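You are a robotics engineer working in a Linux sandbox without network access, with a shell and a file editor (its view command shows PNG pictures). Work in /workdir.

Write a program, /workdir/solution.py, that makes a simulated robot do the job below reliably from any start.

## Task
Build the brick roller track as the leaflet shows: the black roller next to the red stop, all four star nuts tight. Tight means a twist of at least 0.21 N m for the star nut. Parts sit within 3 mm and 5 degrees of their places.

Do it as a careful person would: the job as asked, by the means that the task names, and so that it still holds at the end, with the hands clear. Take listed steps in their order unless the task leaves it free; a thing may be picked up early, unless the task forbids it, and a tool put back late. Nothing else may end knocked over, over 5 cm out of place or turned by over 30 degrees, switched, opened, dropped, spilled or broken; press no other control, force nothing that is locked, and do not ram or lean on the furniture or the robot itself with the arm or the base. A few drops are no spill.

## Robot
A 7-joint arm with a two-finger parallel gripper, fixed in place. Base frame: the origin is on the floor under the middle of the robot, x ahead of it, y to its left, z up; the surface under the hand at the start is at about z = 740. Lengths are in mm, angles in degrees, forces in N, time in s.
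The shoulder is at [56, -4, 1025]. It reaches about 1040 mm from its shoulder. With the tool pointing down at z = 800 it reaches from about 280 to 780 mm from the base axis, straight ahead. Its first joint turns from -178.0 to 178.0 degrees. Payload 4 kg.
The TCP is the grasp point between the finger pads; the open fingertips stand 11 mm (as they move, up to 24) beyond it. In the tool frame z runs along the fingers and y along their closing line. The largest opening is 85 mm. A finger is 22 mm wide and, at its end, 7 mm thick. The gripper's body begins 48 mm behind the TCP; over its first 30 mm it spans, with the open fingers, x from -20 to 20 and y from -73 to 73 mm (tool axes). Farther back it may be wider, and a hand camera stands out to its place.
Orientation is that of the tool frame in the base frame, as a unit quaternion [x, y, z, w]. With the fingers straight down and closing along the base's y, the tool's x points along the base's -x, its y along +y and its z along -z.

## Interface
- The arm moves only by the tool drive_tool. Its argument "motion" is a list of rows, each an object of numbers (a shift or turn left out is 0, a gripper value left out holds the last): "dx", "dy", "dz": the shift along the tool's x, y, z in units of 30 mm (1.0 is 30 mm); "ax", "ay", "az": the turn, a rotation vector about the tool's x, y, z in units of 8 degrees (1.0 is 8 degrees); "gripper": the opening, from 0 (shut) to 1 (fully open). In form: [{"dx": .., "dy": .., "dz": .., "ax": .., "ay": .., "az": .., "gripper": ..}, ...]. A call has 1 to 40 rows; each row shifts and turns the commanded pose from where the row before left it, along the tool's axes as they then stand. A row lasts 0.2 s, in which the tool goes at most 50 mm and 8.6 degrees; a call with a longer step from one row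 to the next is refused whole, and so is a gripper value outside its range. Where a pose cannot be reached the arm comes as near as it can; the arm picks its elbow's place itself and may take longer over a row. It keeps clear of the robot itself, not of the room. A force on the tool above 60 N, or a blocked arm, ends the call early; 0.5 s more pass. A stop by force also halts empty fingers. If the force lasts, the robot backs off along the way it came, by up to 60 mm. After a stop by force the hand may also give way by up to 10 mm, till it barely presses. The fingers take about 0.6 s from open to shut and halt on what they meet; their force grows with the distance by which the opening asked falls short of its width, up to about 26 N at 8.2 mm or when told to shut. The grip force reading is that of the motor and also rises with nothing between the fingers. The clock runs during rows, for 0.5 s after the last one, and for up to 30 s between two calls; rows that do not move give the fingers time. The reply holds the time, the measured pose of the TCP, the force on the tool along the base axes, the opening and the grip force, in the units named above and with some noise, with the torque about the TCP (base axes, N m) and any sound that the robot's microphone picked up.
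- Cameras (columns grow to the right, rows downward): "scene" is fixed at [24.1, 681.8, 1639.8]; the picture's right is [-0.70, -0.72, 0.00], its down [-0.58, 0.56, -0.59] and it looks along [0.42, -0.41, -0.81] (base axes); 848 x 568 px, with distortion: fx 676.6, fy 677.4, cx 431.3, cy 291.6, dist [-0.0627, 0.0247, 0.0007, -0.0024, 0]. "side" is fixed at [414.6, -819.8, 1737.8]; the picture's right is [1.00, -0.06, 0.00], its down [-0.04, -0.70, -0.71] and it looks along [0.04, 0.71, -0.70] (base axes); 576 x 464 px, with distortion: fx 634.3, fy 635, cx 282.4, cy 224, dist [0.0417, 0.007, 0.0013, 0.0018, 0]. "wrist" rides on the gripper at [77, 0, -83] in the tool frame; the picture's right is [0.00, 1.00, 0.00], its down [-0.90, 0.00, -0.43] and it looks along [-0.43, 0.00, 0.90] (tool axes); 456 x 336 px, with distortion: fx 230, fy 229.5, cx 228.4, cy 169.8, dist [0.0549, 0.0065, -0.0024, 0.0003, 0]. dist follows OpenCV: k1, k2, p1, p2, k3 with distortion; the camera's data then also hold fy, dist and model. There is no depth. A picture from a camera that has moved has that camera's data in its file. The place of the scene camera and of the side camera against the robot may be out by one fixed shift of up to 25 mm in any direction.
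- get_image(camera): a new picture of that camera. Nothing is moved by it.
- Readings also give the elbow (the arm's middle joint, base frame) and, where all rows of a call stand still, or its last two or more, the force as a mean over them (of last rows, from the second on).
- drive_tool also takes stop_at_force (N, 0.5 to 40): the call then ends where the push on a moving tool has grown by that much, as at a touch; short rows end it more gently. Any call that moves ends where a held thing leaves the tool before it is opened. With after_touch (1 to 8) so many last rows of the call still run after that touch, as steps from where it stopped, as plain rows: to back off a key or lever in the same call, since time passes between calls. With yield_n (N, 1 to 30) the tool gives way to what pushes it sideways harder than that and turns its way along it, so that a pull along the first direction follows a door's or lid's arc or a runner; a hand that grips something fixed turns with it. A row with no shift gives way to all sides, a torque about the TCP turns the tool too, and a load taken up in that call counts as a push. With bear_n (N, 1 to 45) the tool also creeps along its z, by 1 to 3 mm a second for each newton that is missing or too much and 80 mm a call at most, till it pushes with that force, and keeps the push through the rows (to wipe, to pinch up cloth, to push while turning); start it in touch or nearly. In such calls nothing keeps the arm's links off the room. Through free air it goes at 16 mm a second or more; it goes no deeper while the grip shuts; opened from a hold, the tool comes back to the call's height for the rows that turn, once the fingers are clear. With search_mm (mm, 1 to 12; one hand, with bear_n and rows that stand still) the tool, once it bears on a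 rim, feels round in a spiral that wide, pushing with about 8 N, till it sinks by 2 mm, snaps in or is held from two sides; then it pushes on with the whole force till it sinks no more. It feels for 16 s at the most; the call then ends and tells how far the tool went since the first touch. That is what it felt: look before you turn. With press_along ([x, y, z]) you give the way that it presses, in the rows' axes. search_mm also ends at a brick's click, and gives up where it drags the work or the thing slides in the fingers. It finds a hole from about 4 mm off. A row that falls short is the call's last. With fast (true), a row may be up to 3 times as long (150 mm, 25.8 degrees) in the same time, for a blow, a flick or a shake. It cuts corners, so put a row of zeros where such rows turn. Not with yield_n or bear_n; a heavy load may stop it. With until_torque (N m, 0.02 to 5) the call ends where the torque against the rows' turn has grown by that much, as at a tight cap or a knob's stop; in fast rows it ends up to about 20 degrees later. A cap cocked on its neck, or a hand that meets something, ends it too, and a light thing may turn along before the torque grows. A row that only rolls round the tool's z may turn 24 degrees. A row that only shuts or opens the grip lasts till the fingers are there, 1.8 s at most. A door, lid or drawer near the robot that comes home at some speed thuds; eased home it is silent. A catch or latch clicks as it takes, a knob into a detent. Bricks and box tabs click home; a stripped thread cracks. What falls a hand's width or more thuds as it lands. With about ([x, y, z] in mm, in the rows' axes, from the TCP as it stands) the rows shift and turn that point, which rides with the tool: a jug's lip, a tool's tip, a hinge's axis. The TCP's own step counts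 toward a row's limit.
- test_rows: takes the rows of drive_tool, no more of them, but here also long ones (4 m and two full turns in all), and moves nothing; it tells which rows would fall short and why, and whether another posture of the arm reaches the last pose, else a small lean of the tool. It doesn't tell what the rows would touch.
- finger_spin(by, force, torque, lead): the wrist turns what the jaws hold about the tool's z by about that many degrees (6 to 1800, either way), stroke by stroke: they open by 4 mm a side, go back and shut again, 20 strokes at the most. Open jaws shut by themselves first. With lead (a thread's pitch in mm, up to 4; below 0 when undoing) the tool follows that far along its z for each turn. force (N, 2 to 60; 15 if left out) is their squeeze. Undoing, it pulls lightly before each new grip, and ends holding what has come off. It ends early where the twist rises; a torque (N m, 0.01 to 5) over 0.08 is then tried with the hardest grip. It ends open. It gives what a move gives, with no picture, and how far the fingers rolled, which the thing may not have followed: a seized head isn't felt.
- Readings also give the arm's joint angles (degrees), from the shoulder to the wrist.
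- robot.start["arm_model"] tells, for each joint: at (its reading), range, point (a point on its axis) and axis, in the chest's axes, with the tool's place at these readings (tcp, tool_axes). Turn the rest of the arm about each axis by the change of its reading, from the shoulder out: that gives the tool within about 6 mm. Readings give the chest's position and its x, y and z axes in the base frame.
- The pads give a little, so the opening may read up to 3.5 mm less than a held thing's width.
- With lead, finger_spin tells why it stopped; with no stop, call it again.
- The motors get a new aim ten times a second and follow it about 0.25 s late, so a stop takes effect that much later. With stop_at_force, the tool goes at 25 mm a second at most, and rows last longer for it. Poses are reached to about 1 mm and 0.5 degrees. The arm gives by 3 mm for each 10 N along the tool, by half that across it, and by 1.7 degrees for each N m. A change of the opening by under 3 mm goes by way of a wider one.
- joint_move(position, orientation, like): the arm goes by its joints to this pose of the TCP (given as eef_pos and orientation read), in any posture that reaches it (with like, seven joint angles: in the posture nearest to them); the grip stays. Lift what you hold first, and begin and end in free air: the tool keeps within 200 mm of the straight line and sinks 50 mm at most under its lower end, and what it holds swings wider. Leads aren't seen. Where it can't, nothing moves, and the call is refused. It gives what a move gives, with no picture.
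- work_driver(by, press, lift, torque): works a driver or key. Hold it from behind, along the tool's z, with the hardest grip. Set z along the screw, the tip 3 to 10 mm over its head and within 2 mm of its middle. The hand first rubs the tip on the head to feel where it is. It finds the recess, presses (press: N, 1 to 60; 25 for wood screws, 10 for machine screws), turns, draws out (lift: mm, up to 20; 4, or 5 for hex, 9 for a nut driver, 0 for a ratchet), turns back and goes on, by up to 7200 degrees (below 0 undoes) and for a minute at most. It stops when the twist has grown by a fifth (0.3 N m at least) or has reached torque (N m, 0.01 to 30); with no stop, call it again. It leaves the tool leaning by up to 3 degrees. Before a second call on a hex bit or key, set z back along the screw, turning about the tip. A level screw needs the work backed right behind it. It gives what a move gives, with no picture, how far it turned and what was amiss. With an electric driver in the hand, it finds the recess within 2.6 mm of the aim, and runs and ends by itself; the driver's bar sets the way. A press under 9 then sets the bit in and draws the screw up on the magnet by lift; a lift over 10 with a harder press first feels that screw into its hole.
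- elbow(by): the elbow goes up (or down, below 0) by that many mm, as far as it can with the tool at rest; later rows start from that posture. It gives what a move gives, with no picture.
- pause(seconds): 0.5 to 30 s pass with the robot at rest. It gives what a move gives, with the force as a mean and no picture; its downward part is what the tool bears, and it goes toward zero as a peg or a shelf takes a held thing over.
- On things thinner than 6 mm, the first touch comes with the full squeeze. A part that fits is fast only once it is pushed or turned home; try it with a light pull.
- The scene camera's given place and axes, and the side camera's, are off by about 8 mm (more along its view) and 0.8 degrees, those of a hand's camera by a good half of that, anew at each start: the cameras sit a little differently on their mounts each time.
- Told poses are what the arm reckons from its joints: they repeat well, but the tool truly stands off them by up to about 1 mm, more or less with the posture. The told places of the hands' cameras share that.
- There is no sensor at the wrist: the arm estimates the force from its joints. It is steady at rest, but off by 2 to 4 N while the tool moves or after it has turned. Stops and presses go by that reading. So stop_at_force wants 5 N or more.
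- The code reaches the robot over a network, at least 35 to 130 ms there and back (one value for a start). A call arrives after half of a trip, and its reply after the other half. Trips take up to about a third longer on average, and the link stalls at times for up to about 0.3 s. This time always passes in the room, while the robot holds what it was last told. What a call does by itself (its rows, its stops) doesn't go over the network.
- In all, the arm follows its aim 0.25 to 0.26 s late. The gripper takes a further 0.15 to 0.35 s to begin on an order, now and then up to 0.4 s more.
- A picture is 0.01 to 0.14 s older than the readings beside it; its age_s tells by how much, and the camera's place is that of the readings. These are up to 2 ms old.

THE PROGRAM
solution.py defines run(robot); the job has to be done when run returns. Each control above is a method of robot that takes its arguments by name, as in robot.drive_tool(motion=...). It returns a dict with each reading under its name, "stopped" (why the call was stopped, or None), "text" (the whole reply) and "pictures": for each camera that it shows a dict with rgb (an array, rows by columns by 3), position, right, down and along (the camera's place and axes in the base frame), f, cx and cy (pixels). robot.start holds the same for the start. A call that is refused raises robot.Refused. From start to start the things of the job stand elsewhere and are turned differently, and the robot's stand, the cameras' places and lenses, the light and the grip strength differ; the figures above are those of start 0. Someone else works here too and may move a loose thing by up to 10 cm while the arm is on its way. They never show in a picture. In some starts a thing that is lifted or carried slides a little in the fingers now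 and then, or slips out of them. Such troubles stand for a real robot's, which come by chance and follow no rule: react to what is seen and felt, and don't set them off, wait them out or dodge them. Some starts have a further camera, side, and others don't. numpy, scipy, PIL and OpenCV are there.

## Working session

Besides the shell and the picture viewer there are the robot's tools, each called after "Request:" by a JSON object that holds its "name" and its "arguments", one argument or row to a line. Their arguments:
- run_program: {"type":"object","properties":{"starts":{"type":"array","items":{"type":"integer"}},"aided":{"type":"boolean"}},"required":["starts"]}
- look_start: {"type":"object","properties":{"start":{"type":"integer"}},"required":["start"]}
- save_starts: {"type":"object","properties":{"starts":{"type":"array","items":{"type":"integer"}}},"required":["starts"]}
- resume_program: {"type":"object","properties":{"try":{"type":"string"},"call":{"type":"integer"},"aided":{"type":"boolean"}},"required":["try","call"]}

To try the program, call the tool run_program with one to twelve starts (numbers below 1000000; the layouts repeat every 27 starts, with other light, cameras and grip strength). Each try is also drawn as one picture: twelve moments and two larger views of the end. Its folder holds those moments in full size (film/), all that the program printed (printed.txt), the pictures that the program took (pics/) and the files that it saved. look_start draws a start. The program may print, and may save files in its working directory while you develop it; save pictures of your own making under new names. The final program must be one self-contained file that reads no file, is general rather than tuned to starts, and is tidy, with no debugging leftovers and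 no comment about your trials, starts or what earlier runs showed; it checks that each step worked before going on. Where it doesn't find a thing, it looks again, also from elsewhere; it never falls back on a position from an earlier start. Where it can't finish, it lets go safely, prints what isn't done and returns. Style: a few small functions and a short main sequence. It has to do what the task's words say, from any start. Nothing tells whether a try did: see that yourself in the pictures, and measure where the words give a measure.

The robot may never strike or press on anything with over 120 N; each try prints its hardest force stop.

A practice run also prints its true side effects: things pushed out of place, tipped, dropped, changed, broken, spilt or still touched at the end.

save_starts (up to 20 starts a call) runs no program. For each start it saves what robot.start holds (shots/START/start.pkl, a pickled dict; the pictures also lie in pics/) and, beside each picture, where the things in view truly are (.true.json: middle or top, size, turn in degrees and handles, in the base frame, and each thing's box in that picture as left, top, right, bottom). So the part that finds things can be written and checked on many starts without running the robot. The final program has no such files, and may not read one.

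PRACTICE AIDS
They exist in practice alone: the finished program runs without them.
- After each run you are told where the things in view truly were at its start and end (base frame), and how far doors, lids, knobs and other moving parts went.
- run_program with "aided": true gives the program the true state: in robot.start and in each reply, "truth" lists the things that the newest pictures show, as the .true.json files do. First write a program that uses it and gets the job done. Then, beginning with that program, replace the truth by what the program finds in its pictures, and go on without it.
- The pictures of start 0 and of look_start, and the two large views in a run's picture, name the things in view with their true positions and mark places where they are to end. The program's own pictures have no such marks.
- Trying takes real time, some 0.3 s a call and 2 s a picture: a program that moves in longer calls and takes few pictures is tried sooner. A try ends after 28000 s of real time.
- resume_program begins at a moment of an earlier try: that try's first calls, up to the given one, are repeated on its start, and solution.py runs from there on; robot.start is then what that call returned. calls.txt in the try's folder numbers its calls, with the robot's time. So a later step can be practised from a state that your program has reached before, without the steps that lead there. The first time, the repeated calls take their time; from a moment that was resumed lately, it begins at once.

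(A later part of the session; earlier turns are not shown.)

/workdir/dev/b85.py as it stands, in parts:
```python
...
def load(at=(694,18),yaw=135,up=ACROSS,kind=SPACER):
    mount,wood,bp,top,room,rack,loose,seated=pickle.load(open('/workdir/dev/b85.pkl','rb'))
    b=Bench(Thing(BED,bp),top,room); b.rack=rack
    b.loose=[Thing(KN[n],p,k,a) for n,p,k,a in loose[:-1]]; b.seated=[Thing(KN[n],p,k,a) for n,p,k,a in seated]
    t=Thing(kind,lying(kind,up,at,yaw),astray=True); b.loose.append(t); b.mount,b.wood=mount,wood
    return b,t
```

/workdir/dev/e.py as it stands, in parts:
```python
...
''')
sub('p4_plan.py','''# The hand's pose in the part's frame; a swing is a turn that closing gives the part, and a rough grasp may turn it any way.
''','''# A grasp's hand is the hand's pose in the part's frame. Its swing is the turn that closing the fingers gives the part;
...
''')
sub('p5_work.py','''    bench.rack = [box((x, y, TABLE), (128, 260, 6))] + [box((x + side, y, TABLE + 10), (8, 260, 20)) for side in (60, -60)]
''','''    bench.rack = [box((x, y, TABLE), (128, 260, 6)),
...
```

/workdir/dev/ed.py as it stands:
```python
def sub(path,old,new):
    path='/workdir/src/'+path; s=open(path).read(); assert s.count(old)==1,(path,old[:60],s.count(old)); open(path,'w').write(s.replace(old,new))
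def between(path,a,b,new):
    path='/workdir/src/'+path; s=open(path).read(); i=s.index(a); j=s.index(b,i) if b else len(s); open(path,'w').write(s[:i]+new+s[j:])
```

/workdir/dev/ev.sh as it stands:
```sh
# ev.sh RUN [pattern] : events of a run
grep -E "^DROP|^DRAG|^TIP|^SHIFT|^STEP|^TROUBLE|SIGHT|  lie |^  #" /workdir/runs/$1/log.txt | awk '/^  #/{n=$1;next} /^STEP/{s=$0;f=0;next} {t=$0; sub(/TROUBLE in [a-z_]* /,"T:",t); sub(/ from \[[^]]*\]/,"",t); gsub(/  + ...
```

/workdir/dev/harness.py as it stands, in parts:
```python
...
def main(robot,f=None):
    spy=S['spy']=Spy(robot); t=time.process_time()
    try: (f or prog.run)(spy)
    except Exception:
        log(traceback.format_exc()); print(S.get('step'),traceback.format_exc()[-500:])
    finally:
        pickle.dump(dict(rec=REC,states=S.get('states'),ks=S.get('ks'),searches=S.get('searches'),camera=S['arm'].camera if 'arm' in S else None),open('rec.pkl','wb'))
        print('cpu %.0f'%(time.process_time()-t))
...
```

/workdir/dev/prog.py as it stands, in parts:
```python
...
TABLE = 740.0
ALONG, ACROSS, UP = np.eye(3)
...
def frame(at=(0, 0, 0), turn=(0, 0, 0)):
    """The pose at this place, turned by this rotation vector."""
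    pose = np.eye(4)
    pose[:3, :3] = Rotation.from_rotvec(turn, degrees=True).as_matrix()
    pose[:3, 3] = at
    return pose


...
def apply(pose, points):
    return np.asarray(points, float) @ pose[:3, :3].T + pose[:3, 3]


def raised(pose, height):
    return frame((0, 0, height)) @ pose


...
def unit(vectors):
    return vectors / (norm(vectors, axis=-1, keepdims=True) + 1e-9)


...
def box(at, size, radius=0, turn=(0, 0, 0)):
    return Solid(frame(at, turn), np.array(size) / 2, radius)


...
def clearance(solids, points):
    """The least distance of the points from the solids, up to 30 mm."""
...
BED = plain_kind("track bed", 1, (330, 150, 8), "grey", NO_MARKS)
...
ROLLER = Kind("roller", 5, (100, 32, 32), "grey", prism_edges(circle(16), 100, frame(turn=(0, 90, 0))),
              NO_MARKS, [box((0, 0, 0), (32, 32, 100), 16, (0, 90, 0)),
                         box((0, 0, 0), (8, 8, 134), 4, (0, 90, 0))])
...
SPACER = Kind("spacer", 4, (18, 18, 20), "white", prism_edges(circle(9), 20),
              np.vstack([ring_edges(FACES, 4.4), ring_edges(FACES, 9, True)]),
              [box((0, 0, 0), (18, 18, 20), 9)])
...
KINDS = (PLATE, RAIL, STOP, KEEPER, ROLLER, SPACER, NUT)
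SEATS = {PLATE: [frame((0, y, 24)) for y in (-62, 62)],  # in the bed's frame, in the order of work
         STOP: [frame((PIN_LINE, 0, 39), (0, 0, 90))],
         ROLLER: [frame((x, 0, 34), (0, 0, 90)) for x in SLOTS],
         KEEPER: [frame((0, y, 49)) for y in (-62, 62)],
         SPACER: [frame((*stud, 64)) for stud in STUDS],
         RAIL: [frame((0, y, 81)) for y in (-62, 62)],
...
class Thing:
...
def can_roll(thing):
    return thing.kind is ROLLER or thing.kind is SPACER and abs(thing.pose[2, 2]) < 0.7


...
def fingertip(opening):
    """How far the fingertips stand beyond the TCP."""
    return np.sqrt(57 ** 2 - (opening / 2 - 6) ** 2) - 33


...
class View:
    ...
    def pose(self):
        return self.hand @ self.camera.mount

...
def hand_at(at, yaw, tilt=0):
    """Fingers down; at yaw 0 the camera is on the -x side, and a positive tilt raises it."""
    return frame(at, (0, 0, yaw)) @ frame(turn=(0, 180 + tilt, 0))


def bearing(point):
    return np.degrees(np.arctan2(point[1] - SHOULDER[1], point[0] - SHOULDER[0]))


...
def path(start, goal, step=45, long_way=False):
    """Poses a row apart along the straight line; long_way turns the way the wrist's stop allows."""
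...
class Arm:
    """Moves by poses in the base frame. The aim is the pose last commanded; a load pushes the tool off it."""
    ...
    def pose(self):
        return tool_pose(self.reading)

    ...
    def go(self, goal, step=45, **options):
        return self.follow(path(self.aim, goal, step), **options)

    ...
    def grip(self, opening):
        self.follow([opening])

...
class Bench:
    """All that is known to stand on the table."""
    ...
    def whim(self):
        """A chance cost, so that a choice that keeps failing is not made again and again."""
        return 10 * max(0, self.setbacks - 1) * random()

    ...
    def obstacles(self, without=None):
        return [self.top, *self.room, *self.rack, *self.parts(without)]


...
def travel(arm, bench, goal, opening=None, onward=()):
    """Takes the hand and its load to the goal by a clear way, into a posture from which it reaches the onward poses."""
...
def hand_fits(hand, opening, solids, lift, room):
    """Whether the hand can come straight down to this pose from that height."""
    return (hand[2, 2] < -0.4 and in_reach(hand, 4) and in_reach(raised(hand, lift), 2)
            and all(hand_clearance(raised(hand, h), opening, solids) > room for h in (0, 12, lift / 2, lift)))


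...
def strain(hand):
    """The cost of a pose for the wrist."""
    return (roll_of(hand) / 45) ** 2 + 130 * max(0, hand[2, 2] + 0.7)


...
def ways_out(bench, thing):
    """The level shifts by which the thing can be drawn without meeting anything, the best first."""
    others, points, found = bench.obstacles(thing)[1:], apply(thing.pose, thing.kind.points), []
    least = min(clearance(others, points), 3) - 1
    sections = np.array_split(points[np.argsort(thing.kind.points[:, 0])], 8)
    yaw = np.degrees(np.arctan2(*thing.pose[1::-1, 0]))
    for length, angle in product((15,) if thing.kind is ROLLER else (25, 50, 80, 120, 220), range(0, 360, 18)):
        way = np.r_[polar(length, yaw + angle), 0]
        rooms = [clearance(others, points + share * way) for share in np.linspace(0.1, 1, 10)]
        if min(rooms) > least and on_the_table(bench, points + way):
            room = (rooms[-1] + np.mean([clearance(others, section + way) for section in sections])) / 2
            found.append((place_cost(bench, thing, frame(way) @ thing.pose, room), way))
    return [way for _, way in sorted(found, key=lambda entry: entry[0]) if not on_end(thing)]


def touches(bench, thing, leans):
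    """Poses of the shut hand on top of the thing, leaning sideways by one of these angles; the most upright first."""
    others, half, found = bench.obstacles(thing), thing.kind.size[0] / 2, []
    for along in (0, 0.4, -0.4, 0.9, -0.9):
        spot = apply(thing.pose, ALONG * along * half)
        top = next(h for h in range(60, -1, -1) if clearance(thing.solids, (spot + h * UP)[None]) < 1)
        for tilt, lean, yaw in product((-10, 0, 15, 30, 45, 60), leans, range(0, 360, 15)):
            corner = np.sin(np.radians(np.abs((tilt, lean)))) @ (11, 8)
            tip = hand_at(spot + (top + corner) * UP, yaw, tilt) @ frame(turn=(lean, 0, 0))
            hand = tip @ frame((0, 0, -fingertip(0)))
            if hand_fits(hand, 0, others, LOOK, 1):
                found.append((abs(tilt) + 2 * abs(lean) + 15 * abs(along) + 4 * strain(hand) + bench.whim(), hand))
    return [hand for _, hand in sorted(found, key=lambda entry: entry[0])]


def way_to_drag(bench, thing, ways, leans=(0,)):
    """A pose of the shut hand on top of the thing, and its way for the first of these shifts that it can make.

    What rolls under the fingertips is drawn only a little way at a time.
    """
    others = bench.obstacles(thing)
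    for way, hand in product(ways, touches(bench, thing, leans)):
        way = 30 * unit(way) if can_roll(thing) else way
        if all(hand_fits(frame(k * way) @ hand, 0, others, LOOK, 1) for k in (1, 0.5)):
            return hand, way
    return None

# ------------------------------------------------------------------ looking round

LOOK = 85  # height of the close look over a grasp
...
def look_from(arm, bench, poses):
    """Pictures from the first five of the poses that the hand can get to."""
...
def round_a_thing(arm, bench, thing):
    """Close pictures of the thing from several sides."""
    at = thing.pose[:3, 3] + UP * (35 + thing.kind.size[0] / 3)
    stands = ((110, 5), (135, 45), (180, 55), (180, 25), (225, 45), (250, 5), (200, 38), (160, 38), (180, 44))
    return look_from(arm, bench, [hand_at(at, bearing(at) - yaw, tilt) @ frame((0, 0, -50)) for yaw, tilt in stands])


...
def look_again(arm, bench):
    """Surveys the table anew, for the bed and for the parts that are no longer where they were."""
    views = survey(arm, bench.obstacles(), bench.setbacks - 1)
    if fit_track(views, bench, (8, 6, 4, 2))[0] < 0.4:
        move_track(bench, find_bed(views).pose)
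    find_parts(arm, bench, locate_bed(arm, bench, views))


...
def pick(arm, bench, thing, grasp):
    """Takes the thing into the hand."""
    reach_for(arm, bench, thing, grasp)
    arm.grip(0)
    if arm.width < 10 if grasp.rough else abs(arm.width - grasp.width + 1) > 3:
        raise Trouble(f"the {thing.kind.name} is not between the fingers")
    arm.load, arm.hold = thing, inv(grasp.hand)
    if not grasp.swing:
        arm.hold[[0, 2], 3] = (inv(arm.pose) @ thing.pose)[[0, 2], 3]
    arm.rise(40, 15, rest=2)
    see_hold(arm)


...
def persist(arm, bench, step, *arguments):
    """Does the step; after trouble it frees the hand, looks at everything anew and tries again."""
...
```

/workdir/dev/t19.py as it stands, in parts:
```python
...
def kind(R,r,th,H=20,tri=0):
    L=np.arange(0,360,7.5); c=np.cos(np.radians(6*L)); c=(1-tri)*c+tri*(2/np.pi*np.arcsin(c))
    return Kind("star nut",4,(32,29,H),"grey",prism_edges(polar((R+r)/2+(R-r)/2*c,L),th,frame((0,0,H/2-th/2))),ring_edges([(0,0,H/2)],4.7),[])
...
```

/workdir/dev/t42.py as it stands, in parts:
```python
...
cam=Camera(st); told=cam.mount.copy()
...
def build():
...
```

```bash
cd /workdir/dev; cat m2.txt | cut -c1-420; sh ev.sh 055_start85 | grep -v "lie " | head -40; grep -v "^  #\|  fit " ../runs/055_start85/log.txt | cut -c1-170 | grep -v "guide rail" | head -60
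```

```text
705,270,0,s SHIFT [682.3 324.9] 43s d[-9, 29] z[0.3, -0.5, -0.8] roll149 d[-9, 29] z[0.4, -0.4, -0.8] roll5 d[-9, 29] z[0.2, -0.4, -0.9] roll98 d[-18, 24] z[-0.0, -0.0, -1.0] roll63
704,140,0,n PLAN [704. 360.] 11s d[0, 220] z[0.2, -0.0, -1.0] roll150
705,60,0,u PLAN [ 705. -190.] 26s d[0, -30] z[-0.0, -0.6, -0.8] roll136 d[0, -220] z[0.2, 0.1, -1.0] roll150
695,290,30,s SHIFT [684.4 317.7] 24s d[-6, 29] z[0.2, -0.2, -1.0] roll13 d[-15, 26] z[0.2, -0.4, -0.9] roll99
712,200,0,n PLAN [712. 200.] 3s
694,120,0,s rounds [694.   0.] 102s d[0, -30] z[-0.1, -0.2, -1.0] roll147 d[0, -30] z[-0.1, -0.2, -1.0] roll148 d[0, -30] z[0.0, -0.3, -1.0] roll130 d[0, -30] z[0.0, -0.3, -1.0] roll131 d[0, -30] z[-0.0, -0.6, -0.8] roll136 d[0, -30] z[-0.0, -0.6, -0.8] roll137 d[0, -30] z[0.1, 0.8, -0.6] roll6 d[0, -30] z[0.0, 0.6, -0.8] roll5

STEP 3 spacer 3
 #2 DRAG spacer [709. 1. 749.] up [0. 1. 0.] -> [-6. -29. 0.]
 #12 T:no spacer was found
 #50  SIGHT 33s spacer q0.67 [401. 219. 755.] [0.1 0.9 0.4]
 #56  SIGHT 35s spacer q0.78 [713. 4. 749.] [0. 1. 0.]
 #59 DRAG spacer [713. 4. 750.] up [0. 1. 0.] -> [-7. -29. 0.]
 #69 DRAG spacer [712. 3. 750.] up [0. 1. 0.] -> [-16. -25. 0.]
 #79 T:no spacer was found
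 #117  SIGHT 32s spacer q0.77 [711. 3. 749.] [0. 1. 0.]
 #120 DRAG spacer [711. 3. 749.] up [0. 1. 0.] -> [-8. -29. 0.]
 #130 DRAG spacer [710. 2. 749.] up [0. 1. 0.] -> [-9. -29. 0.]
 #140 DRAG spacer [709. 2. 749.] up [0. 1. 0.] -> [-9. -29. 0.]
 #142 T:stopped in row 1: the held thing left the tool; the commanded pose is now the measured one
 #145 T:too many tries
    lie 0.4s spacer 1 q0.92 from [712.   2. 749.] at [709.1   1.1 748.6] up [0. 1. 0.] yaw 132 err [0.1 0.1 0.6]
STEP 3 spacer 3
  plan 0.7s NONE spacer [709.1   1.1 748.6]
  plan 0.6s NONE spacer [709.1   1.1 748.6]
  plan 0.6s NONE spacer [709.1   1.1 748.6]
  plan 0.6s NONE spacer [709.1   1.1 748.6]
  plan 0.6s NONE spacer [709.1   1.1 748.6]
  plan 0.2s NONE spacer [709.1   1.1 748.6]
DRAG spacer [709.   1. 749.] up [0. 1. 0.] -> [ -6. -29.   0.]
    lie 0.2s spacer 1 q0.32 from [706. -13. 749.] at [703.3   0.3 768.8] up [0. 1. 0.] yaw -127 err [-5.7 -0.7 20.8]
TROUBLE in fetch no spacer was found
UNWIND
  SIGHT 33s spacer q0.67 [401. 219. 755.] [0.1 0.9 0.4]
    lie 2.2s spacer 4 q0.33 from [401. 219. 755.] at [400.  228.1 754.3] up [0.1 0.9 0.4] yaw -86 err [-139.   -46.9  -53.7]
  SIGHT 35s spacer q0.78 [713.   4. 749.] [0. 1. 0.]
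    lie 0.9s spacer 3 q0.79 from [713.   4. 749.] at [712.5   4.1 749.6] up [0. 1. 0.] yaw 113 err [-0.5  0.1  1.6]
STOCK 35.9s [('rail', 557, 500, 747, 178), ('rail', 365, -260, 747, 91), (' nut', 547, 565, 750, 57), (' nut', 534, -251, 750, 29), (' nut', 578, -174, 750, -3), (' nut',
  plan 0.4s NONE spacer [712.5   4.1 749.6]
  plan 0.6s NONE spacer [712.5   4.1 749.6]
  plan 0.6s NONE spacer [712.5   4.1 749.6]
  plan 0.6s NONE spacer [712.5   4.1 749.6]
  plan 0.6s NONE spacer [712.5   4.1 749.6]
  plan 0.2s NONE spacer [712.5   4.1 749.6]
DRAG spacer [713.   4. 750.] up [0. 1. 0.] -> [ -7. -29.   0.]
    lie 0.3s spacer 1 q0.88 from [709. -10. 750.] at [712.5   2.6 749.6] up [0. 1. 0.] yaw -68 err [ 0.5 -0.4  1.6]
  plan 0.4s NONE spacer [712.5   2.6 749.6]
  plan 0.6s NONE spacer [712.5   2.6 749.6]
  plan 0.6s NONE spacer [712.5   2.6 749.6]
  plan 0.6s NONE spacer [712.5   2.6 749.6]
  plan 0.6s NONE spacer [712.5   2.6 749.6]
  plan 0.2s NONE spacer [712.5   2.6 749.6]
DRAG spacer [712.   3. 750.] up [0. 1. 0.] -> [-16. -25.   0.]
    lie 0.4s spacer 1 q0.81 from [704. -10. 750.] at [712.2   3.9 720.9] up [-0.  1.  0.] yaw -160 err [ -0.8  -0.1 -27.1]
TROUBLE in fetch no spacer was found
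UNWIND
  SIGHT 32s spacer q0.77 [711.   3. 749.] [0. 1. 0.]
    lie 0.9s spacer 3 q0.79 from [711.   3. 749.] at [710.7   2.9 749.2] up [0. 1. 0.] yaw -70 err [-0.3 -0.1  1.2]
STOCK 33.0s [('rail', 557, 500, 747, 178), ('rail', 365, -260, 747, 91), (' nut', 547, 565, 750, 57), (' nut', 534, -251, 750, 29), (' nut', 578, -174, 750, -3), (' nut',
  plan 0.4s NONE spacer [710.7   2.9 749.2]
  plan 0.6s NONE spacer [710.7   2.9 749.2]
  plan 0.6s NONE spacer [710.7   2.9 749.2]
  plan 0.6s NONE spacer [710.7   2.9 749.2]
  plan 0.6s NONE spacer [710.7   2.9 749.2]
  plan 0.2s NONE spacer [710.7   2.9 749.2]
DRAG spacer [711.   3. 749.] up [0. 1. 0.] -> [ -8. -29.   0.]
    lie 0.3s spacer 1 q0.88 from [706. -11. 749.] at [710.2   2.2 749.3] up [0. 1. 0.] yaw -72 err [ 0.2 -0.8  1.3]
  plan 0.4s NONE spacer [710.2   2.2 749.3]
  plan 0.6s NONE spacer [710.2   2.2 749.3]
  plan 0.6s NONE spacer [710.2   2.2 749.3]
  plan 0.6s NONE spacer [710.2   2.2 749.3]
  plan 0.6s NONE spacer [710.2   2.2 749.3]
  plan 0.2s NONE spacer [710.2   2.2 749.3]
DRAG spacer [710.   2. 749.] up [0. 1. 0.] -> [ -9. -29.   0.]
    lie 0.4s spacer 1 q0.90 from [705. -12. 749.] at [709.2   2.2 749.4] up [0. 1. 0.] yaw -72 err [0.2 0.2 1.4]
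  plan 0.3s NONE spacer [709.2   2.2 749.4]
  plan 0.6s NONE spacer [709.2   2.2 749.4]
  plan 0.6s NONE spacer [709.2   2.2 749.4]
  plan 0.6s NONE spacer [709.2   2.2 749.4]
  plan 0.6s NONE spacer [709.2   2.2 749.4]
  plan 0.2s NONE spacer [709.2   2.2 749.4]
```

```bash
cd /workdir/dev; grep "^  #" ../runs/055_start85/log.txt | awk '{n=substr($1,2)+0} (n>=2&&n<=13)||(n>=59&&n<=79)||n>=120' | sed -e 's/j\[[^]]*\]//' -e 's/  */ /g' | cut -c1-190; python3 - <<'E'
import glob,cv2,numpy as np
F=sorted(glob.glob('/workdir/runs/055_start85/film/*.png')); print([f.split('/')[-1] for f in F])
E
```

```text
 #2 5 t1037 [690.8, 1.9, 835.2] F[0.2, 0.5, -0.3] T[-0.19, 0.02, 0.32] w85.1 
 #4 1 t1046 [690.8, 1.9, 835.1] F[1.1, -0.1, -0.7] T[-0.25, 0.25, 0.33] w0.0 
 #6 18 t1051 [704.8, -14.9, 806.8] F[-1.9, 0.1, -1.4] T[0.2, -0.46, 0.02] w0.0 
 #7 11 t1053 [705.9, -16.0, 780.5] F[0.0, 0.6, 1.7] T[-0.14, -0.04, -0.12] w0.0 {'stop_at_force': 8} stopped in row 11: the force on the tool changed by as much as was asked; the commanded p
 #8 10 t1056 [700.1, -45.2, 775.7] F[-0.2, -0.9, -1.5] T[0.32, 0.06, -0.07] w0.0 {'stop_at_force': 35} 
 #9 3 t1057 [700.2, -44.9, 774.7] F[0.0, -1.1, -0.3] T[0.13, 0.08, -0.02] w0.0 
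 #10 11 t1060 [699.8, -44.7, 860.0] F[0.9, -0.7, 0.4] T[-0.05, 0.12, 0.08] w0.0 
 #12 17 t1064 [685.5, -12.6, 834.7] F[3.5, -0.5, -0.6] T[-0.12, 0.53, -0.06] w85.1 
 #59 13 t1152 [691.6, 3.7, 835.7] F[2.6, -0.9, 0.2] T[0.15, 0.65, 0.02] w85.1 
 #61 1 t1162 [691.5, 3.8, 835.9] F[2.4, -2.7, 0.4] T[0.42, 0.64, 0.01] w0.0 
 #63 18 t1166 [708.4, -11.4, 808.8] F[1.3, -1.2, -0.5] T[0.21, 0.15, -0.17] w0.0 
 #64 11 t1169 [708.6, -12.8, 778.8] F[1.8, -0.4, 5.1] T[-0.2, 0.47, 0.26] w0.0 {'stop_at_force': 8} 
 #65 10 t1171 [701.8, -40.7, 772.9] F[-2.6, -0.3, -0.8] T[0.05, -0.59, -0.13] w0.0 {'stop_at_force': 35} 
 #66 3 t1172 [702.1, -39.6, 771.0] F[-3.3, -0.5, 0.3] T[-0.11, -0.51, -0.22] w0.0 
 #67 11 t1175 [701.6, -39.9, 856.6] F[-2.6, -0.2, -1.4] T[0.2, -0.66, -0.44] w0.0 
 #69 16 t1179 [687.7, -8.9, 835.9] F[0.1, -0.3, -1.5] T[0.08, -0.2, 0.05] w85.1 
 #71 1 t1189 [687.7, -8.9, 835.9] F[-0.7, -0.7, -1.4] T[0.03, -0.36, 0.0] w0.0 
 #73 18 t1194 [707.8, -13.6, 808.8] F[-2.0, 0.2, 0.8] T[-0.21, -0.38, -0.05] w0.0 
 #74 11 t1196 [707.7, -14.5, 777.9] F[1.7, -0.5, 1.5] T[0.1, -0.04, 0.06] w0.0 {'stop_at_force': 8} 
 #75 10 t1199 [691.3, -39.8, 773.0] F[-0.7, -2.0, -1.0] T[0.26, 0.0, -0.15] w0.0 {'stop_at_force': 35} 
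 #76 3 t1200 [691.6, -39.8, 772.0] F[-0.4, -1.2, -0.8] T[0.15, 0.03, -0.1] w0.0 
 #77 11 t1203 [691.4, -39.2, 857.5] F[-2.2, -1.1, -0.4] T[0.25, -0.04, -0.29] w0.0 
 #79 16 t1206 [682.9, -9.3, 835.8] F[1.3, 0.2, -0.7] T[-0.11, 0.27, -0.22] w85.1 
 #120 15 t1280 [689.6, 1.8, 835.2] F[0.3, -0.2, -0.4] T[0.11, 0.14, -0.11] w85.1 
 #122 1 t1289 [689.6, 2.0, 835.2] F[0.8, 0.1, -0.1] T[0.13, 0.26, -0.04] w0.0 
 #124 18 t1294 [706.6, -13.6, 808.7] F[-1.0, 0.4, 0.4] T[-0.19, -0.05, -0.24] w0.0 
 #125 11 t1296 [707.3, -13.7, 778.5] F[0.3, -1.1, 3.1] T[0.14, -0.1, 0.05] w0.0 {'stop_at_force': 8} 
 #126 10 t1299 [698.9, -41.7, 772.6] F[0.5, -3.2, -1.9] T[0.53, 0.18, 0.32] w0.0 {'stop_at_force': 35} 
 #127 3 t1300 [698.6, -41.1, 771.4] F[0.5, -2.8, -0.7] T[0.2, 0.31, 0.08] w0.0 
 #128 11 t1303 [698.2, -40.8, 856.6] F[1.9, 0.3, -0.1] T[0.06, 0.25, 0.13] w0.0 
 #130 17 t1307 [685.6, -10.6, 835.6] F[3.0, -0.1, -0.5] T[0.05, 0.54, -0.02] w85.1 
 #132 1 t1317 [686.1, -10.7, 835.3] F[2.5, -1.5, -2.2] T[0.04, 0.17, 0.2] w0.0 
 #134 19 t1321 [705.0, -14.0, 808.4] F[0.7, -1.1, -0.9] T[0.2, 0.2, 0.15] w0.0 
 #135 11 t1324 [706.1, -14.4, 777.8] F[-1.3, -0.3, 2.5] T[-0.07, -0.26, -0.23] w0.0 {'stop_at_force': 8} 
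 #136 10 t1327 [696.2, -42.3, 772.8] F[2.5, -0.9, 0.1] T[0.17, 0.16, 0.23] w0.0 {'stop_at_force': 35} 
 #137 3 t1328 [695.4, -42.1, 771.8] F[2.5, -1.5, -0.1] T[0.23, 0.21, 0.14] w0.0 
 #138 11 t1330 [695.8, -41.6, 857.3] F[1.1, 0.8, 0.0] T[-0.21, 0.04, 0.17] w0.0 
 #140 17 t1334 [683.8, -10.9, 835.4] F[2.7, -0.3, -1.9] T[0.06, 0.09, 0.12] w85.1 
 #142 1 t1345 [683.4, -15.8, 834.9] F[2.6, 0.3, 0.1] T[0.08, 0.57, -0.08] w0.0 stopped in row 1: the held thing left the tool; the commanded pose is now the measured one
 #143 1 t1345 [683.7, -16.5, 835.5] F[3.0, -0.4, 0.0] T[0.04, 0.6, -0.01] w0.0 
 #144 1 t1347 [683.6, -16.4, 834.3] F[2.8, 0.2, 0.5] T[-0.14, 0.55, -0.07] w7.9 
 #145 4 t1348 [684.5, -16.5, 919.9] F[3.8, -0.3, -1.6] T[0.05, 0.62, 0.01] w7.9 
['00_0s.png', '01_38s.png', '02_85s.png', '03_124s.png', '04_181s.png', '05_287s.png', '06_432s.png', '07_593s.png', '08_824s.png', '09_986s.png', '10_1166s.png', '11_1348s.png']
```

View /workdir/runs/055_start85/film.png

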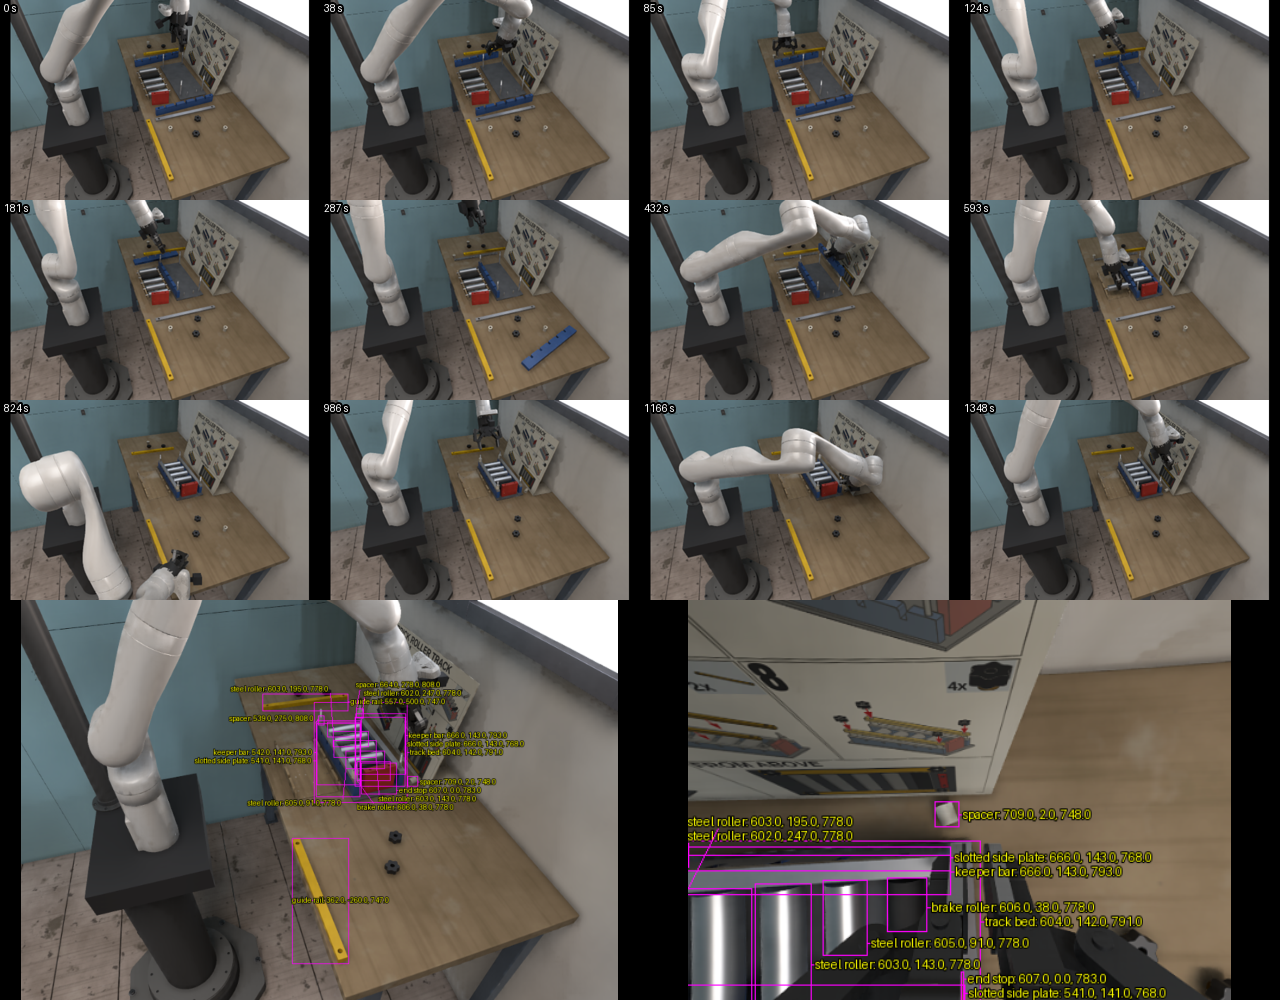

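```bash
cd /workdir; python3 - <<'E'
import sys; sys.path.insert(0,'dev')
from ed import *
between('p4_plan.py','def touches(',None,'''def touches(bench, thing, leans):
    """Poses of the shut hand on top of the thing, leaning sideways by one of these angles; the most upright first."""
    others, half, found = bench.obstacles(thing), thing.kind.size[0] / 2, []
    for along in (0,) if thing.kind is SPACER else (0, 0.4, -0.4, 0.9, -0.9):
        spot = apply(thing.pose, ALONG * along * half)
        top = next(h for h in range(60, -1, -1) if clearance(thing.solids, (spot + h * UP)[None]) < 1)
        for tilt, lean, yaw in product((-10, 0, 15, 30, 45, 60), leans, range(0, 360, 15)):
            corner = (-11 * np.sign(tilt), 7 * np.sign(lean), fingertip(0))  # the lowest one of the fingertips
            hand = hand_at(spot + top * UP, yaw, tilt) @ frame(turn=(lean, 0, 0)) @ inv(frame(corner))
            if hand_fits(hand, 0, others, LOOK, 1):
                found.append((abs(tilt) + 2 * abs(lean) + 15 * abs(along) + 4 * strain(hand) + bench.whim(), hand))
    return [hand for _, hand in sorted(found, key=lambda entry: entry[0])]


def way_to_drag(bench, thing, ways, leans=(0,)):
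    """A pose of the shut hand on top of the thing, and its way for the first of these shifts that it can make.

    What rolls under the fingertips is drawn only a little way at a time, from just behind its top.
    """
    others = bench.obstacles(thing)
    for way, hand in product(ways, touches(bench, thing, leans)):
        if can_roll(thing):
            way, hand = 30 * unit(way), frame(-6 * unit(way)) @ hand
        if all(hand_fits(frame(k * way) @ hand, 0, others, LOOK, 1) for k in (1, 0, 0.5)):
            return hand, way
    return None

''')
sub('p5_work.py','''    arm.grip(0)
    travel(arm, bench, raised(hand, 25), onward=[hand, frame(way) @ hand])
''','''    travel(arm, bench, raised(hand, LOOK), 0, [hand, frame(way) @ hand])
    arm.go(raised(hand, 25), 15, rest=2)
''')
sub('p5_work.py','''    return look_from(arm, bench, [hand_at(at, bearing(at) - yaw, tilt) @ frame((0, 0, -50)) for yaw, tilt in stands])
''','''    return look_from(arm, bench, [hand_at(at, bearing(at) - yaw, tilt) @ frame((0, 0, -back))
                                  for back, (yaw, tilt) in product((50, 100), stands)])
''')
E
sh dev/build.sh; cd dev; python3 - <<'E'
from prog import *
for tilt,lean in((45,0),(-10,0),(0,35),(0,-35),(30,50)):
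    h=hand_at((0,0,0),20,tilt)@frame(turn=(lean,0,0))
    C=np.array([(x,y,0) for x in(11,-11) for y in(7,-7)]); z=apply(h,C)[:,2]; print(tilt,lean,C[z<z.min()+.01][:,:2].tolist(),(-11*np.sign(tilt),7*np.sign(lean)))
E
tail -5 ../src/p4_plan.py; head -4 ../src/p5_work.py
```

```text
45 0 [[-11, 7], [-11, -7]] (np.int64(-11), np.int64(0))
-10 0 [[11, 7], [11, -7]] (np.int64(11), np.int64(0))
0 35 [[11, 7], [-11, 7]] (np.int64(0), np.int64(7))
0 -35 [[11, -7], [-11, -7]] (np.int64(0), np.int64(-7))
30 50 [[-11, 7]] (np.int64(-11), np.int64(7))
            way, hand = 30 * unit(way), frame(-6 * unit(way)) @ hand
        if all(hand_fits(frame(k * way) @ hand, 0, others, LOOK, 1) for k in (1, 0, 0.5)):
            return hand, way
    return None


# ------------------------------------------------------------------ looking round

LOOK = 85  # height of the close look over a grasp
```

Request:
{"name": "resume_program", "arguments": {
  "try": "053_start85",
  "call": 703,
  "aided": true
}}

```text
start 85: the program ran to its end; ended at 1402 s after 218 calls; force stops 0; side effects: none; picture: runs/056_start85/film.png
truly, at the start (base frame, mm): track bed middle [622.0, 142.0, 791.0], turned -89.0 degrees; slotted side plate middle [548.0, 369.0, 760.0], turned 7.0 degrees; keeper bar middle [559.0, 424.0, 745.0], turned 0.0 degrees; guide rail middle [634.0, 473.0, 747.0], turned 179.0 degrees; slotted side plate middle [554.0, -76.0, 760.0], turned 2.0 degrees; keeper bar middle [544.0, -120.0, 745.0], turned -1.0 degrees; guide rail middle [362.0, -260.0, 747.0], turned -89.0 degrees; steel roller middle [455.0, 151.0, 759.0], turned -90.0 degrees; steel roller middle [455.0, 99.0, 759.0], turned -90.0 degrees; steel roller middle [455.0,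 47.0, 759.0], turned -90.0 degrees; steel roller middle [455.0, 254.0, 759.0], turned -90.0 degrees; brake roller middle [455.0, 203.0, 759.0], turned -90.0 degrees; end stop middle [448.0, -12.0, 775.0], turned -98.0 degrees; spacer middle [554.0, 624.0, 750.0], turned 156.0 degrees; spacer middle [668.0, -262.0, 750.0], turned 8.0 degrees; spacer middle [416.0, 461.0, 750.0], turned -172.0 degrees
truly, at the end (base frame, mm): track bed middle [604.0, 142.0, 791.0], turned -89.0 degrees; slotted side plate middle [666.0, 143.0, 768.0], turned 91.0 degrees; keeper bar middle [666.0, 143.0, 793.0], turned 91.0 degrees; guide rail middle [557.0, 500.0, 747.0], turned 178.0 degrees; slotted side plate middle [541.0, 141.0, 768.0], turned 91.0 degrees; keeper bar middle [542.0, 141.0, 793.0], turned 91.0 degrees; guide rail middle [362.0, -260.0, 747.0], turned -89.0 degrees; steel roller middle [603.0, 143.0, 778.0], turned -89.0 degrees; steel roller middle [605.0, 91.0, 778.0], turned -89.0 degrees; steel roller middle [602.0, 247.0, 778.0], turned -89.0 degrees; steel roller middle [603.0, 195.0, 778.0], turned -89.0 degrees; brake roller middle [606.0, 38.0, 778.0], turned -89.0 degrees; end stop middle [607.0, 0.0, 783.0], turned -89.0 degrees; spacer middle [539.0, 275.0, 808.0], turned 69.0 degrees; spacer middle [669.0, 7.0, 808.0], turned 68.0 degrees; spacer middle [664.0, 278.0, 808.0], turned 156.0 degrees
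Trouble: the spacer is not where it was seen
cpu 91
```

```bash
cd /workdir/dev; R=$(ls ../runs | tail -1); echo $R; grep -v "^  #\|  fit \|NONE" ../runs/$R/log.txt | cut -c1-150 | grep -v "guide rail" | head -50;  grep "^  #" ../runs/$R/log.txt | head -40 | sed -e 's/j\[[^]]*\]//' -e 's/ T\[[^]]*\]//' -e 's/  */ /g' | cut -c1-130
```

```text
056_start85
    lie 1.3s spacer 4 q0.84 from [712.   2. 749.] at [709.3   1.2 748.4] up [0. 1. 0.] yaw -47 err [0.3 0.2 0.4]
STEP 12 spacer 3
DRAG spacer [709.   1. 748.] up [0. 1. 0.] -> [ -6. -29.   0.]
    lie 1.3s spacer 4 q0.87 from [706. -13. 748.] at [709.6   4.5 748.8] up [0. 1. 0.] yaw 120 err [-0.4  0.5  0.8]
DRAG spacer [710.   4. 749.] up [0. 1. 0.] -> [-12. -27.   0.]
    lie 1.4s spacer 4 q0.85 from [704.  -8. 749.] at [702.3 -11.9 748.8] up [0. 1. 0.] yaw 120 err [-0.7  0.1  0.8]
DRAG spacer [702. -12. 749.] up [0. 1. 0.] -> [-12. -27.   0.]
    lie 1.7s spacer 5 q0.85 from [697. -24. 749.] at [694.1 -31.6 748.1] up [0. 1. 0.] yaw 117 err [ 0.1 -0.6  0.1]
  plan 0.1s spacer [694.1 -31.6 748.1] cost 40 tilt 40/40 swing 0 head -100/-172 hold [-3.9  0.  20.1]
SHIFT_TO spacer [694. -32. 748.] up [0. 1. 0.] -> (array([ 428., -368.,  753.]), array([0., 1., 0.]))
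    lie 3.1s spacer 5 q0.94 from [ 427. -368.  753.] at [ 427.2 -368.1  748.2] up [0. 1. 0.] yaw -136 err [ 0.2 -0.1  0.2]
  plan 1.5s spacer [ 427.2 -368.1  748.2] cost -36 tilt 10/-60 swing 0 head -226/-345 hold [-1.5  0.  22.5]
SHIFT_TO spacer [ 427. -368.  748.] up [0. 1. 0.] -> (array([ 428., -368.,  752.]), array([0. , 0.3, 0.9]))
TROUBLE in look_closely the spacer is not where it was seen
TROUBLE in pick the spacer is not where it was seen
TROUBLE in shift_to the spacer is not where it was seen
TROUBLE in rearrange the spacer is not where it was seen
TROUBLE in fetch the spacer is not where it was seen
UNWIND
  SIGHT 35s spacer q0.72 [ 426. -369.  748.] [0. 1. 0.]
    lie 2.3s spacer 7 q0.80 from [ 426. -369.  748.] at [ 427.3 -368.1  748.1] up [0. 1. 0.] yaw -136 err [ 0.3 -0.1  0.1]
STOCK 37.2s [('rail', 557, 500, 747, 178), ('rail', 365, -260, 747, 91), (' nut', 547, 565, 750, 57), (' nut', 534, -251, 750, 29), (' nut', 578, -174
  plan 1.5s spacer [ 427.3 -368.1  748.1] cost -36 tilt 10/-60 swing 0 head -226/-345 hold [-1.5  0.  22.5]
SHIFT_TO spacer [ 427. -368.  748.] up [0. 1. 0.] -> (array([ 428., -368.,  752.]), array([0. , 0.3, 0.9]))
    lie 1.7s spacer 5 q0.90 from [ 427. -368.  752.] at [ 422.  -370.   749.5] up [0. 0. 1.] yaw 100 err [ 0.  -0.  -0.5]
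  plan 0.0s spacer [ 422.  -370.   749.5] cost -54 tilt 10/10 swing 0 head -230/-199 hold [-0.7 -0.  17.6]
    lineup
    off [[-0.2, 0.1, 36.7], [-0.2, 0.1, 36.7]] defl [-0.2  0.1 -0.3]
    off [[-0.5, -0.5, -0.6], [-0.5, -0.5, -0.6]] defl [-0.5 -0.5  2. ]
 #2 5 t1037 [691.0, 2.2, 835.1] F[0.4, -0.4, -0.5] w85.1 
 #5 13 t1040 [661.8, -48.4, 859.7] F[0.1, -1.9, -0.2] w85.1 
 #8 12 t1043 [670.0, 1.7, 880.9] F[0.6, -2.2, -1.4] w85.1 
 #11 12 t1046 [661.7, 52.1, 859.7] F[-0.1, -2.0, 1.2] w85.1 
 #14 15 t1060 [708.5, -0.5, 866.8] F[0.2, -0.4, -1.3] w0.0 
 #15 7 t1062 [708.0, -0.8, 806.2] F[1.4, -1.2, -2.2] w0.0 
 #16 11 t1064 [709.3, -0.4, 777.7] F[-0.2, 1.5, 4.8] w0.0 {'stop_at_force': 8} 
 #17 10 t1067 [703.0, -29.7, 770.6] F[-1.7, 0.9, -0.5] w0.0 {'stop_at_force': 35} 
 #18 3 t1068 [702.4, -29.5, 767.4] F[-1.2, 0.5, -0.4] w0.0 
 #19 11 t1071 [702.6, -29.2, 853.2] F[-2.7, 0.3, 0.6] w0.0 
 #21 12 t1074 [684.6, -13.0, 834.8] F[-2.0, -2.4, 0.9] w85.1 
 #24 13 t1077 [655.5, -62.8, 859.8] F[-2.7, 0.7, 3.0] w85.1 
 #27 12 t1080 [663.3, -12.1, 880.5] F[-2.4, -0.4, -0.9] w85.1 
 #30 12 t1083 [657.3, 38.1, 859.9] F[-3.4, -1.7, 1.0] w85.1 
 #33 14 t1096 [708.1, 2.4, 867.1] F[-2.1, -0.6, -0.1] w0.0 
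 #34 7 t1098 [707.8, 2.5, 807.0] F[-1.8, -0.1, 0.6] w0.0 
 #35 11 t1100 [709.3, 2.8, 777.9] F[-0.5, 1.4, 4.0] w0.0 {'stop_at_force': 8} 
 #36 10 t1103 [698.4, -21.5, 777.5] F[1.5, 2.7, 8.3] w0.0 {'stop_at_force': 35} 
 #37 3 t1104 [698.0, -21.3, 777.6] F[-0.1, -1.1, 4.9] w0.0 
 #38 11 t1107 [698.1, -22.4, 860.2] F[0.0, -3.1, -1.3] w0.0 
 #40 14 t1110 [682.8, -7.2, 835.2] F[0.8, -1.5, -0.6] w85.1 
 #43 13 t1113 [653.8, -57.2, 860.4] F[-1.0, -1.4, 2.2] w85.1 
 #46 12 t1116 [661.5, -6.7, 880.9] F[0.1, -3.1, 2.0] w85.1 
 #49 12 t1119 [655.0, 42.3, 860.0] F[0.0, -1.5, 2.3] w85.1 
 #52 26 t1135 [702.5, -14.7, 868.3] F[-3.5, -2.6, 0.8] w0.0 
 #53 7 t1137 [702.0, -15.3, 807.7] F[-1.4, -0.8, 0.1] w0.0 
 #54 11 t1140 [702.4, -15.6, 780.4] F[-1.7, 0.2, 2.9] w0.0 {'stop_at_force': 8} stopped in row 11: the force on the tool changed b
 #55 10 t1142 [691.7, -40.6, 780.5] F[3.0, 1.8, 4.9] w0.0 {'stop_at_force': 35} 
 #56 3 t1144 [691.7, -40.6, 780.7] F[1.1, -0.3, 0.3] w0.0 
 #57 11 t1146 [691.8, -41.3, 865.1] F[1.4, -0.6, -1.9] w0.0 
 #59 32 t1154 [673.1, 2.0, 824.9] F[2.8, -1.2, 0.5] w85.1 
 #62 24 t1159 [693.5, -32.5, 889.0] F[2.6, -2.4, -1.8] w85.1 
 #65 12 t1162 [645.7, -72.1, 861.2] F[2.0, -1.5, -0.7] w85.1 
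 #68 12 t1165 [654.5, -23.4, 880.4] F[2.8, -2.0, -1.8] w85.1 
 #71 12 t1168 [649.1, 27.3, 860.1] F[3.6, -1.9, -1.3] w85.1 
 #74 25 t1183 [692.1, -41.4, 850.7] F[1.3, -1.1, -1.0] w38.9 
 #76 4 t1184 [692.9, -40.8, 796.0] F[1.9, -1.1, -0.3] w38.9 
 #78 5 t1186 [693.5, -41.4, 766.6] F[-1.8, 1.1, -0.5] w38.9 {'stop_at_force': 12} 
 #80 1 t1188 [693.5, -41.4, 766.7] F[-1.9, 0.7, -0.4] w26.1 
 #81 5 t1189 [693.0, -41.8, 805.8] F[-1.5, 0.9, -1.6] w26.1 
```

```bash
cd /workdir; python3 - <<'E'
import sys; sys.path.insert(0,'dev')
from ed import *
sub('p4_plan.py','''    for length, angle in product((15,) if thing.kind is ROLLER else (25, 50, 80, 120, 220), range(0, 360, 18)):
''','''    lengths = (15,) if thing.kind is ROLLER else (25, 50, 80, 120) + (220,) * (thing.kind.size[0] < 40)
    for length, angle in product(lengths, range(0, 360, 18)):
''')
sub('p4_plan.py','''        if all(hand_fits(frame(k * way) @ hand, 0, others, LOOK, 1) for k in (1, 0, 0.5)):
''','''        end = frame(way) @ hand
        if all(hand_fits(pose, 0, others, LOOK, 1) for pose in (end, *path(end, hand, 15))):
''')
E
sh dev/build.sh; sed -n 150,172p runs/052_start72/calls.txt | tr '\n' ';'; cd dev; export OMP_NUM_THREADS=1; python3 - <<'E'
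import t42,pickle
from prog import *
b=t42.build(); x,y=b.rack[0].pose[:2,3]
rack=[box((x,y,TABLE),(128,260,6)),*(box((x+s,y,TABLE+13),(8,260,26)) for s in(60,-60))]
pickle.dump((t42.cam.mount,t42.cam.wood,b.bed.pose,b.top,b.room,rack,[(t.kind.name,t.pose,t.black,False) for t in b.loose],[(t.kind.name,t.pose,t.black,False) for t in b.seated]),open('b72.pkl','wb'))
E
cat > w72.py <<'E'
import sys,pickle; sys.path.insert(0,'/workdir/dev')
import harness,prog
from prog import *
KN={k.name:k for k in KINDS}
def go(robot):
    now=robot.start; robot.start=pickle.load(open('/workdir/shots/72/start.pkl','rb'))
    arm=Arm(robot); arm.reading=robot.last=now if 'eef_pos' in now else robot.pause(seconds=0.5); arm.aim=arm.pose
    arm.camera.mount,arm.camera.wood,bp,top,room,rack,loose,seated=pickle.load(open('/workdir/dev/b72.pkl','rb'))
    b=Bench(Thing(BED,bp),top,room); b.rack=rack
    b.loose=[Thing(KN[n],p,k,a) for n,p,k,a in loose]; b.seated=[Thing(KN[n],p,k,a) for n,p,k,a in seated]
    harness.S['arm']=arm; harness.S['k']=3; b.setbacks=1; prog.look_again(arm,b)
    prog.TRIES=2
    prog.persist(arm,b,prog.mount,ROLLER,SEATS[ROLLER][0],True)
def run(robot): harness.main(robot,go)
E
cp w72.py ../solution.py
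```

```text
150 203.7 s get_image;151 205.6 s drive_tool;152 205.7 s get_image;153 207.6 s drive_tool;154 207.7 s get_image;155 209.6 s drive_tool;156 209.7 s get_image;157 211.6 s drive_tool;158 211.6 s get_image;159 213.6 s drive_tool;160 213.6 s get_image;161 215.8 s drive_tool;162 215.8 s get_image;163 218.0 s drive_tool;164 218.0 s get_image;165 220.2 s drive_tool;166 220.2 s get_image;167 220.6 s test_rows;168 224.8 s drive_tool;169 224.8 s get_image;170 224.9 s test_rows;171 226.2 s drive_tool;172 226.2 s get_image;side plate False [524.68  24.15 760.  ] 6.0
side plate False [536.49 483.32 760.  ] 2.0
guide rail False [546.77 576.34 747.  ] 0.0
guide rail False [543.79 -89.51 747.  ] 171.0
end stop False [420.18  98.   775.  ] 6.0
keeper bar False [556.82 536.02 745.  ] 177.0
keeper bar False [546.87 -24.37 745.  ] -0.0
roller False [453.04 198.94 758.69] 0.0
roller False [452.79 251.34 758.69] 0.0
roller False [452.64 147.4  758.69] -1.0
roller True [453.59 304.32 758.69] 1.0
roller False [452.56 355.08 758.69] 0.0
spacer False [735.58 704.45 750.  ] 1.0
spacer False [731.39 -16.76 750.  ] -4.0
spacer False [ 560.46 -192.03  750.  ] 4.0
spacer False [642.47 621.11 750.  ] 4.0
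star nut False [476.27 716.23 749.5 ] 49.0
star nut False [ 772.58 -125.56  749.5 ] 15.0
star nut False [ 440.91 -154.11  749.5 ] 9.0
star nut False [774.08 543.55 749.5 ] 31.0
0.7967078189300412
```

Request:
{"name": "save_starts", "arguments": {
  "starts": [72]
}}

```text
shots/72: start.pkl, pics/000_scene.true.json, pics/000_wrist.true.json, pics/000_side.true.json
```

Request:
{"name": "resume_program", "arguments": {
  "try": "052_start72",
  "call": 151,
  "aided": true
}}

```text
start 72: the program ran to its end; ended at 415 s after 119 calls; force stops 0; side effects: none; picture: runs/058_start72/film.png
truly, at the start (base frame, mm): track bed middle [615.0, 271.0, 791.0], turned -89.0 degrees; slotted side plate middle [538.0, 482.0, 760.0], turned 2.0 degrees; keeper bar middle [558.0, 535.0, 745.0], turned -3.0 degrees; guide rail middle [548.0, 575.0, 747.0], turned 0.0 degrees; slotted side plate middle [526.0, 24.0, 760.0], turned 6.0 degrees; keeper bar middle [548.0, -25.0, 745.0], turned 0.0 degrees; guide rail middle [545.0, -89.0, 747.0], turned -9.0 degrees; steel roller middle [455.0, 251.0, 759.0], turned -90.0 degrees; steel roller middle [455.0, 199.0, 759.0], turned -90.0 degrees; steel roller middle [455.0, 147.0, 759.0], turned -90.0 degrees; steel roller middle [455.0, 354.0, 759.0], turned -90.0 degrees; brake roller middle [455.0, 303.0, 759.0], turned -90.0 degrees; end stop middle [421.0, 98.0, 775.0], turned -84.0 degrees; spacer middle [736.0, 703.0, 750.0], turned 173.0 degrees; spacer middle [561.0, -192.0, 750.0], turned -142.0 degrees; spacer middle [643.0, 620.0, 750.0], turned 145.0 degrees
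truly, at the end (base frame, mm): track bed middle [599.0, 271.0, 791.0], turned -89.0 degrees; slotted side plate middle [537.0, 270.0, 768.0], turned 91.0 degrees; keeper bar middle [558.0, 535.0, 745.0], turned -3.0 degrees; guide rail middle [548.0, 575.0, 747.0], turned 0.0 degrees; slotted side plate middle [662.0, 272.0, 768.0], turned 91.0 degrees; keeper bar middle [548.0, -25.0, 745.0], turned 0.0 degrees; guide rail middle [545.0, -89.0, 747.0], turned -9.0 degrees; steel roller middle [455.0, 251.0, 759.0], turned -90.0 degrees; steel roller middle [455.0, 199.0, 759.0], turned -90.0 degrees; steel roller middle [455.0, 147.0, 759.0], turned -90.0 degrees; steel roller middle [455.0, 354.0, 759.0], turned -90.0 degrees; brake roller middle [601.0, 168.0, 778.0], turned 91.0 degrees; end stop middle [602.0, 129.0, 783.0], turned -89.0 degrees; spacer middle [736.0, 703.0, 750.0], turned 173.0 degrees; spacer middle [561.0, -192.0, 750.0], turned -142.0 degrees; spacer middle [643.0, 620.0, 750.0], turned 145.0 degrees
cpu 65
```

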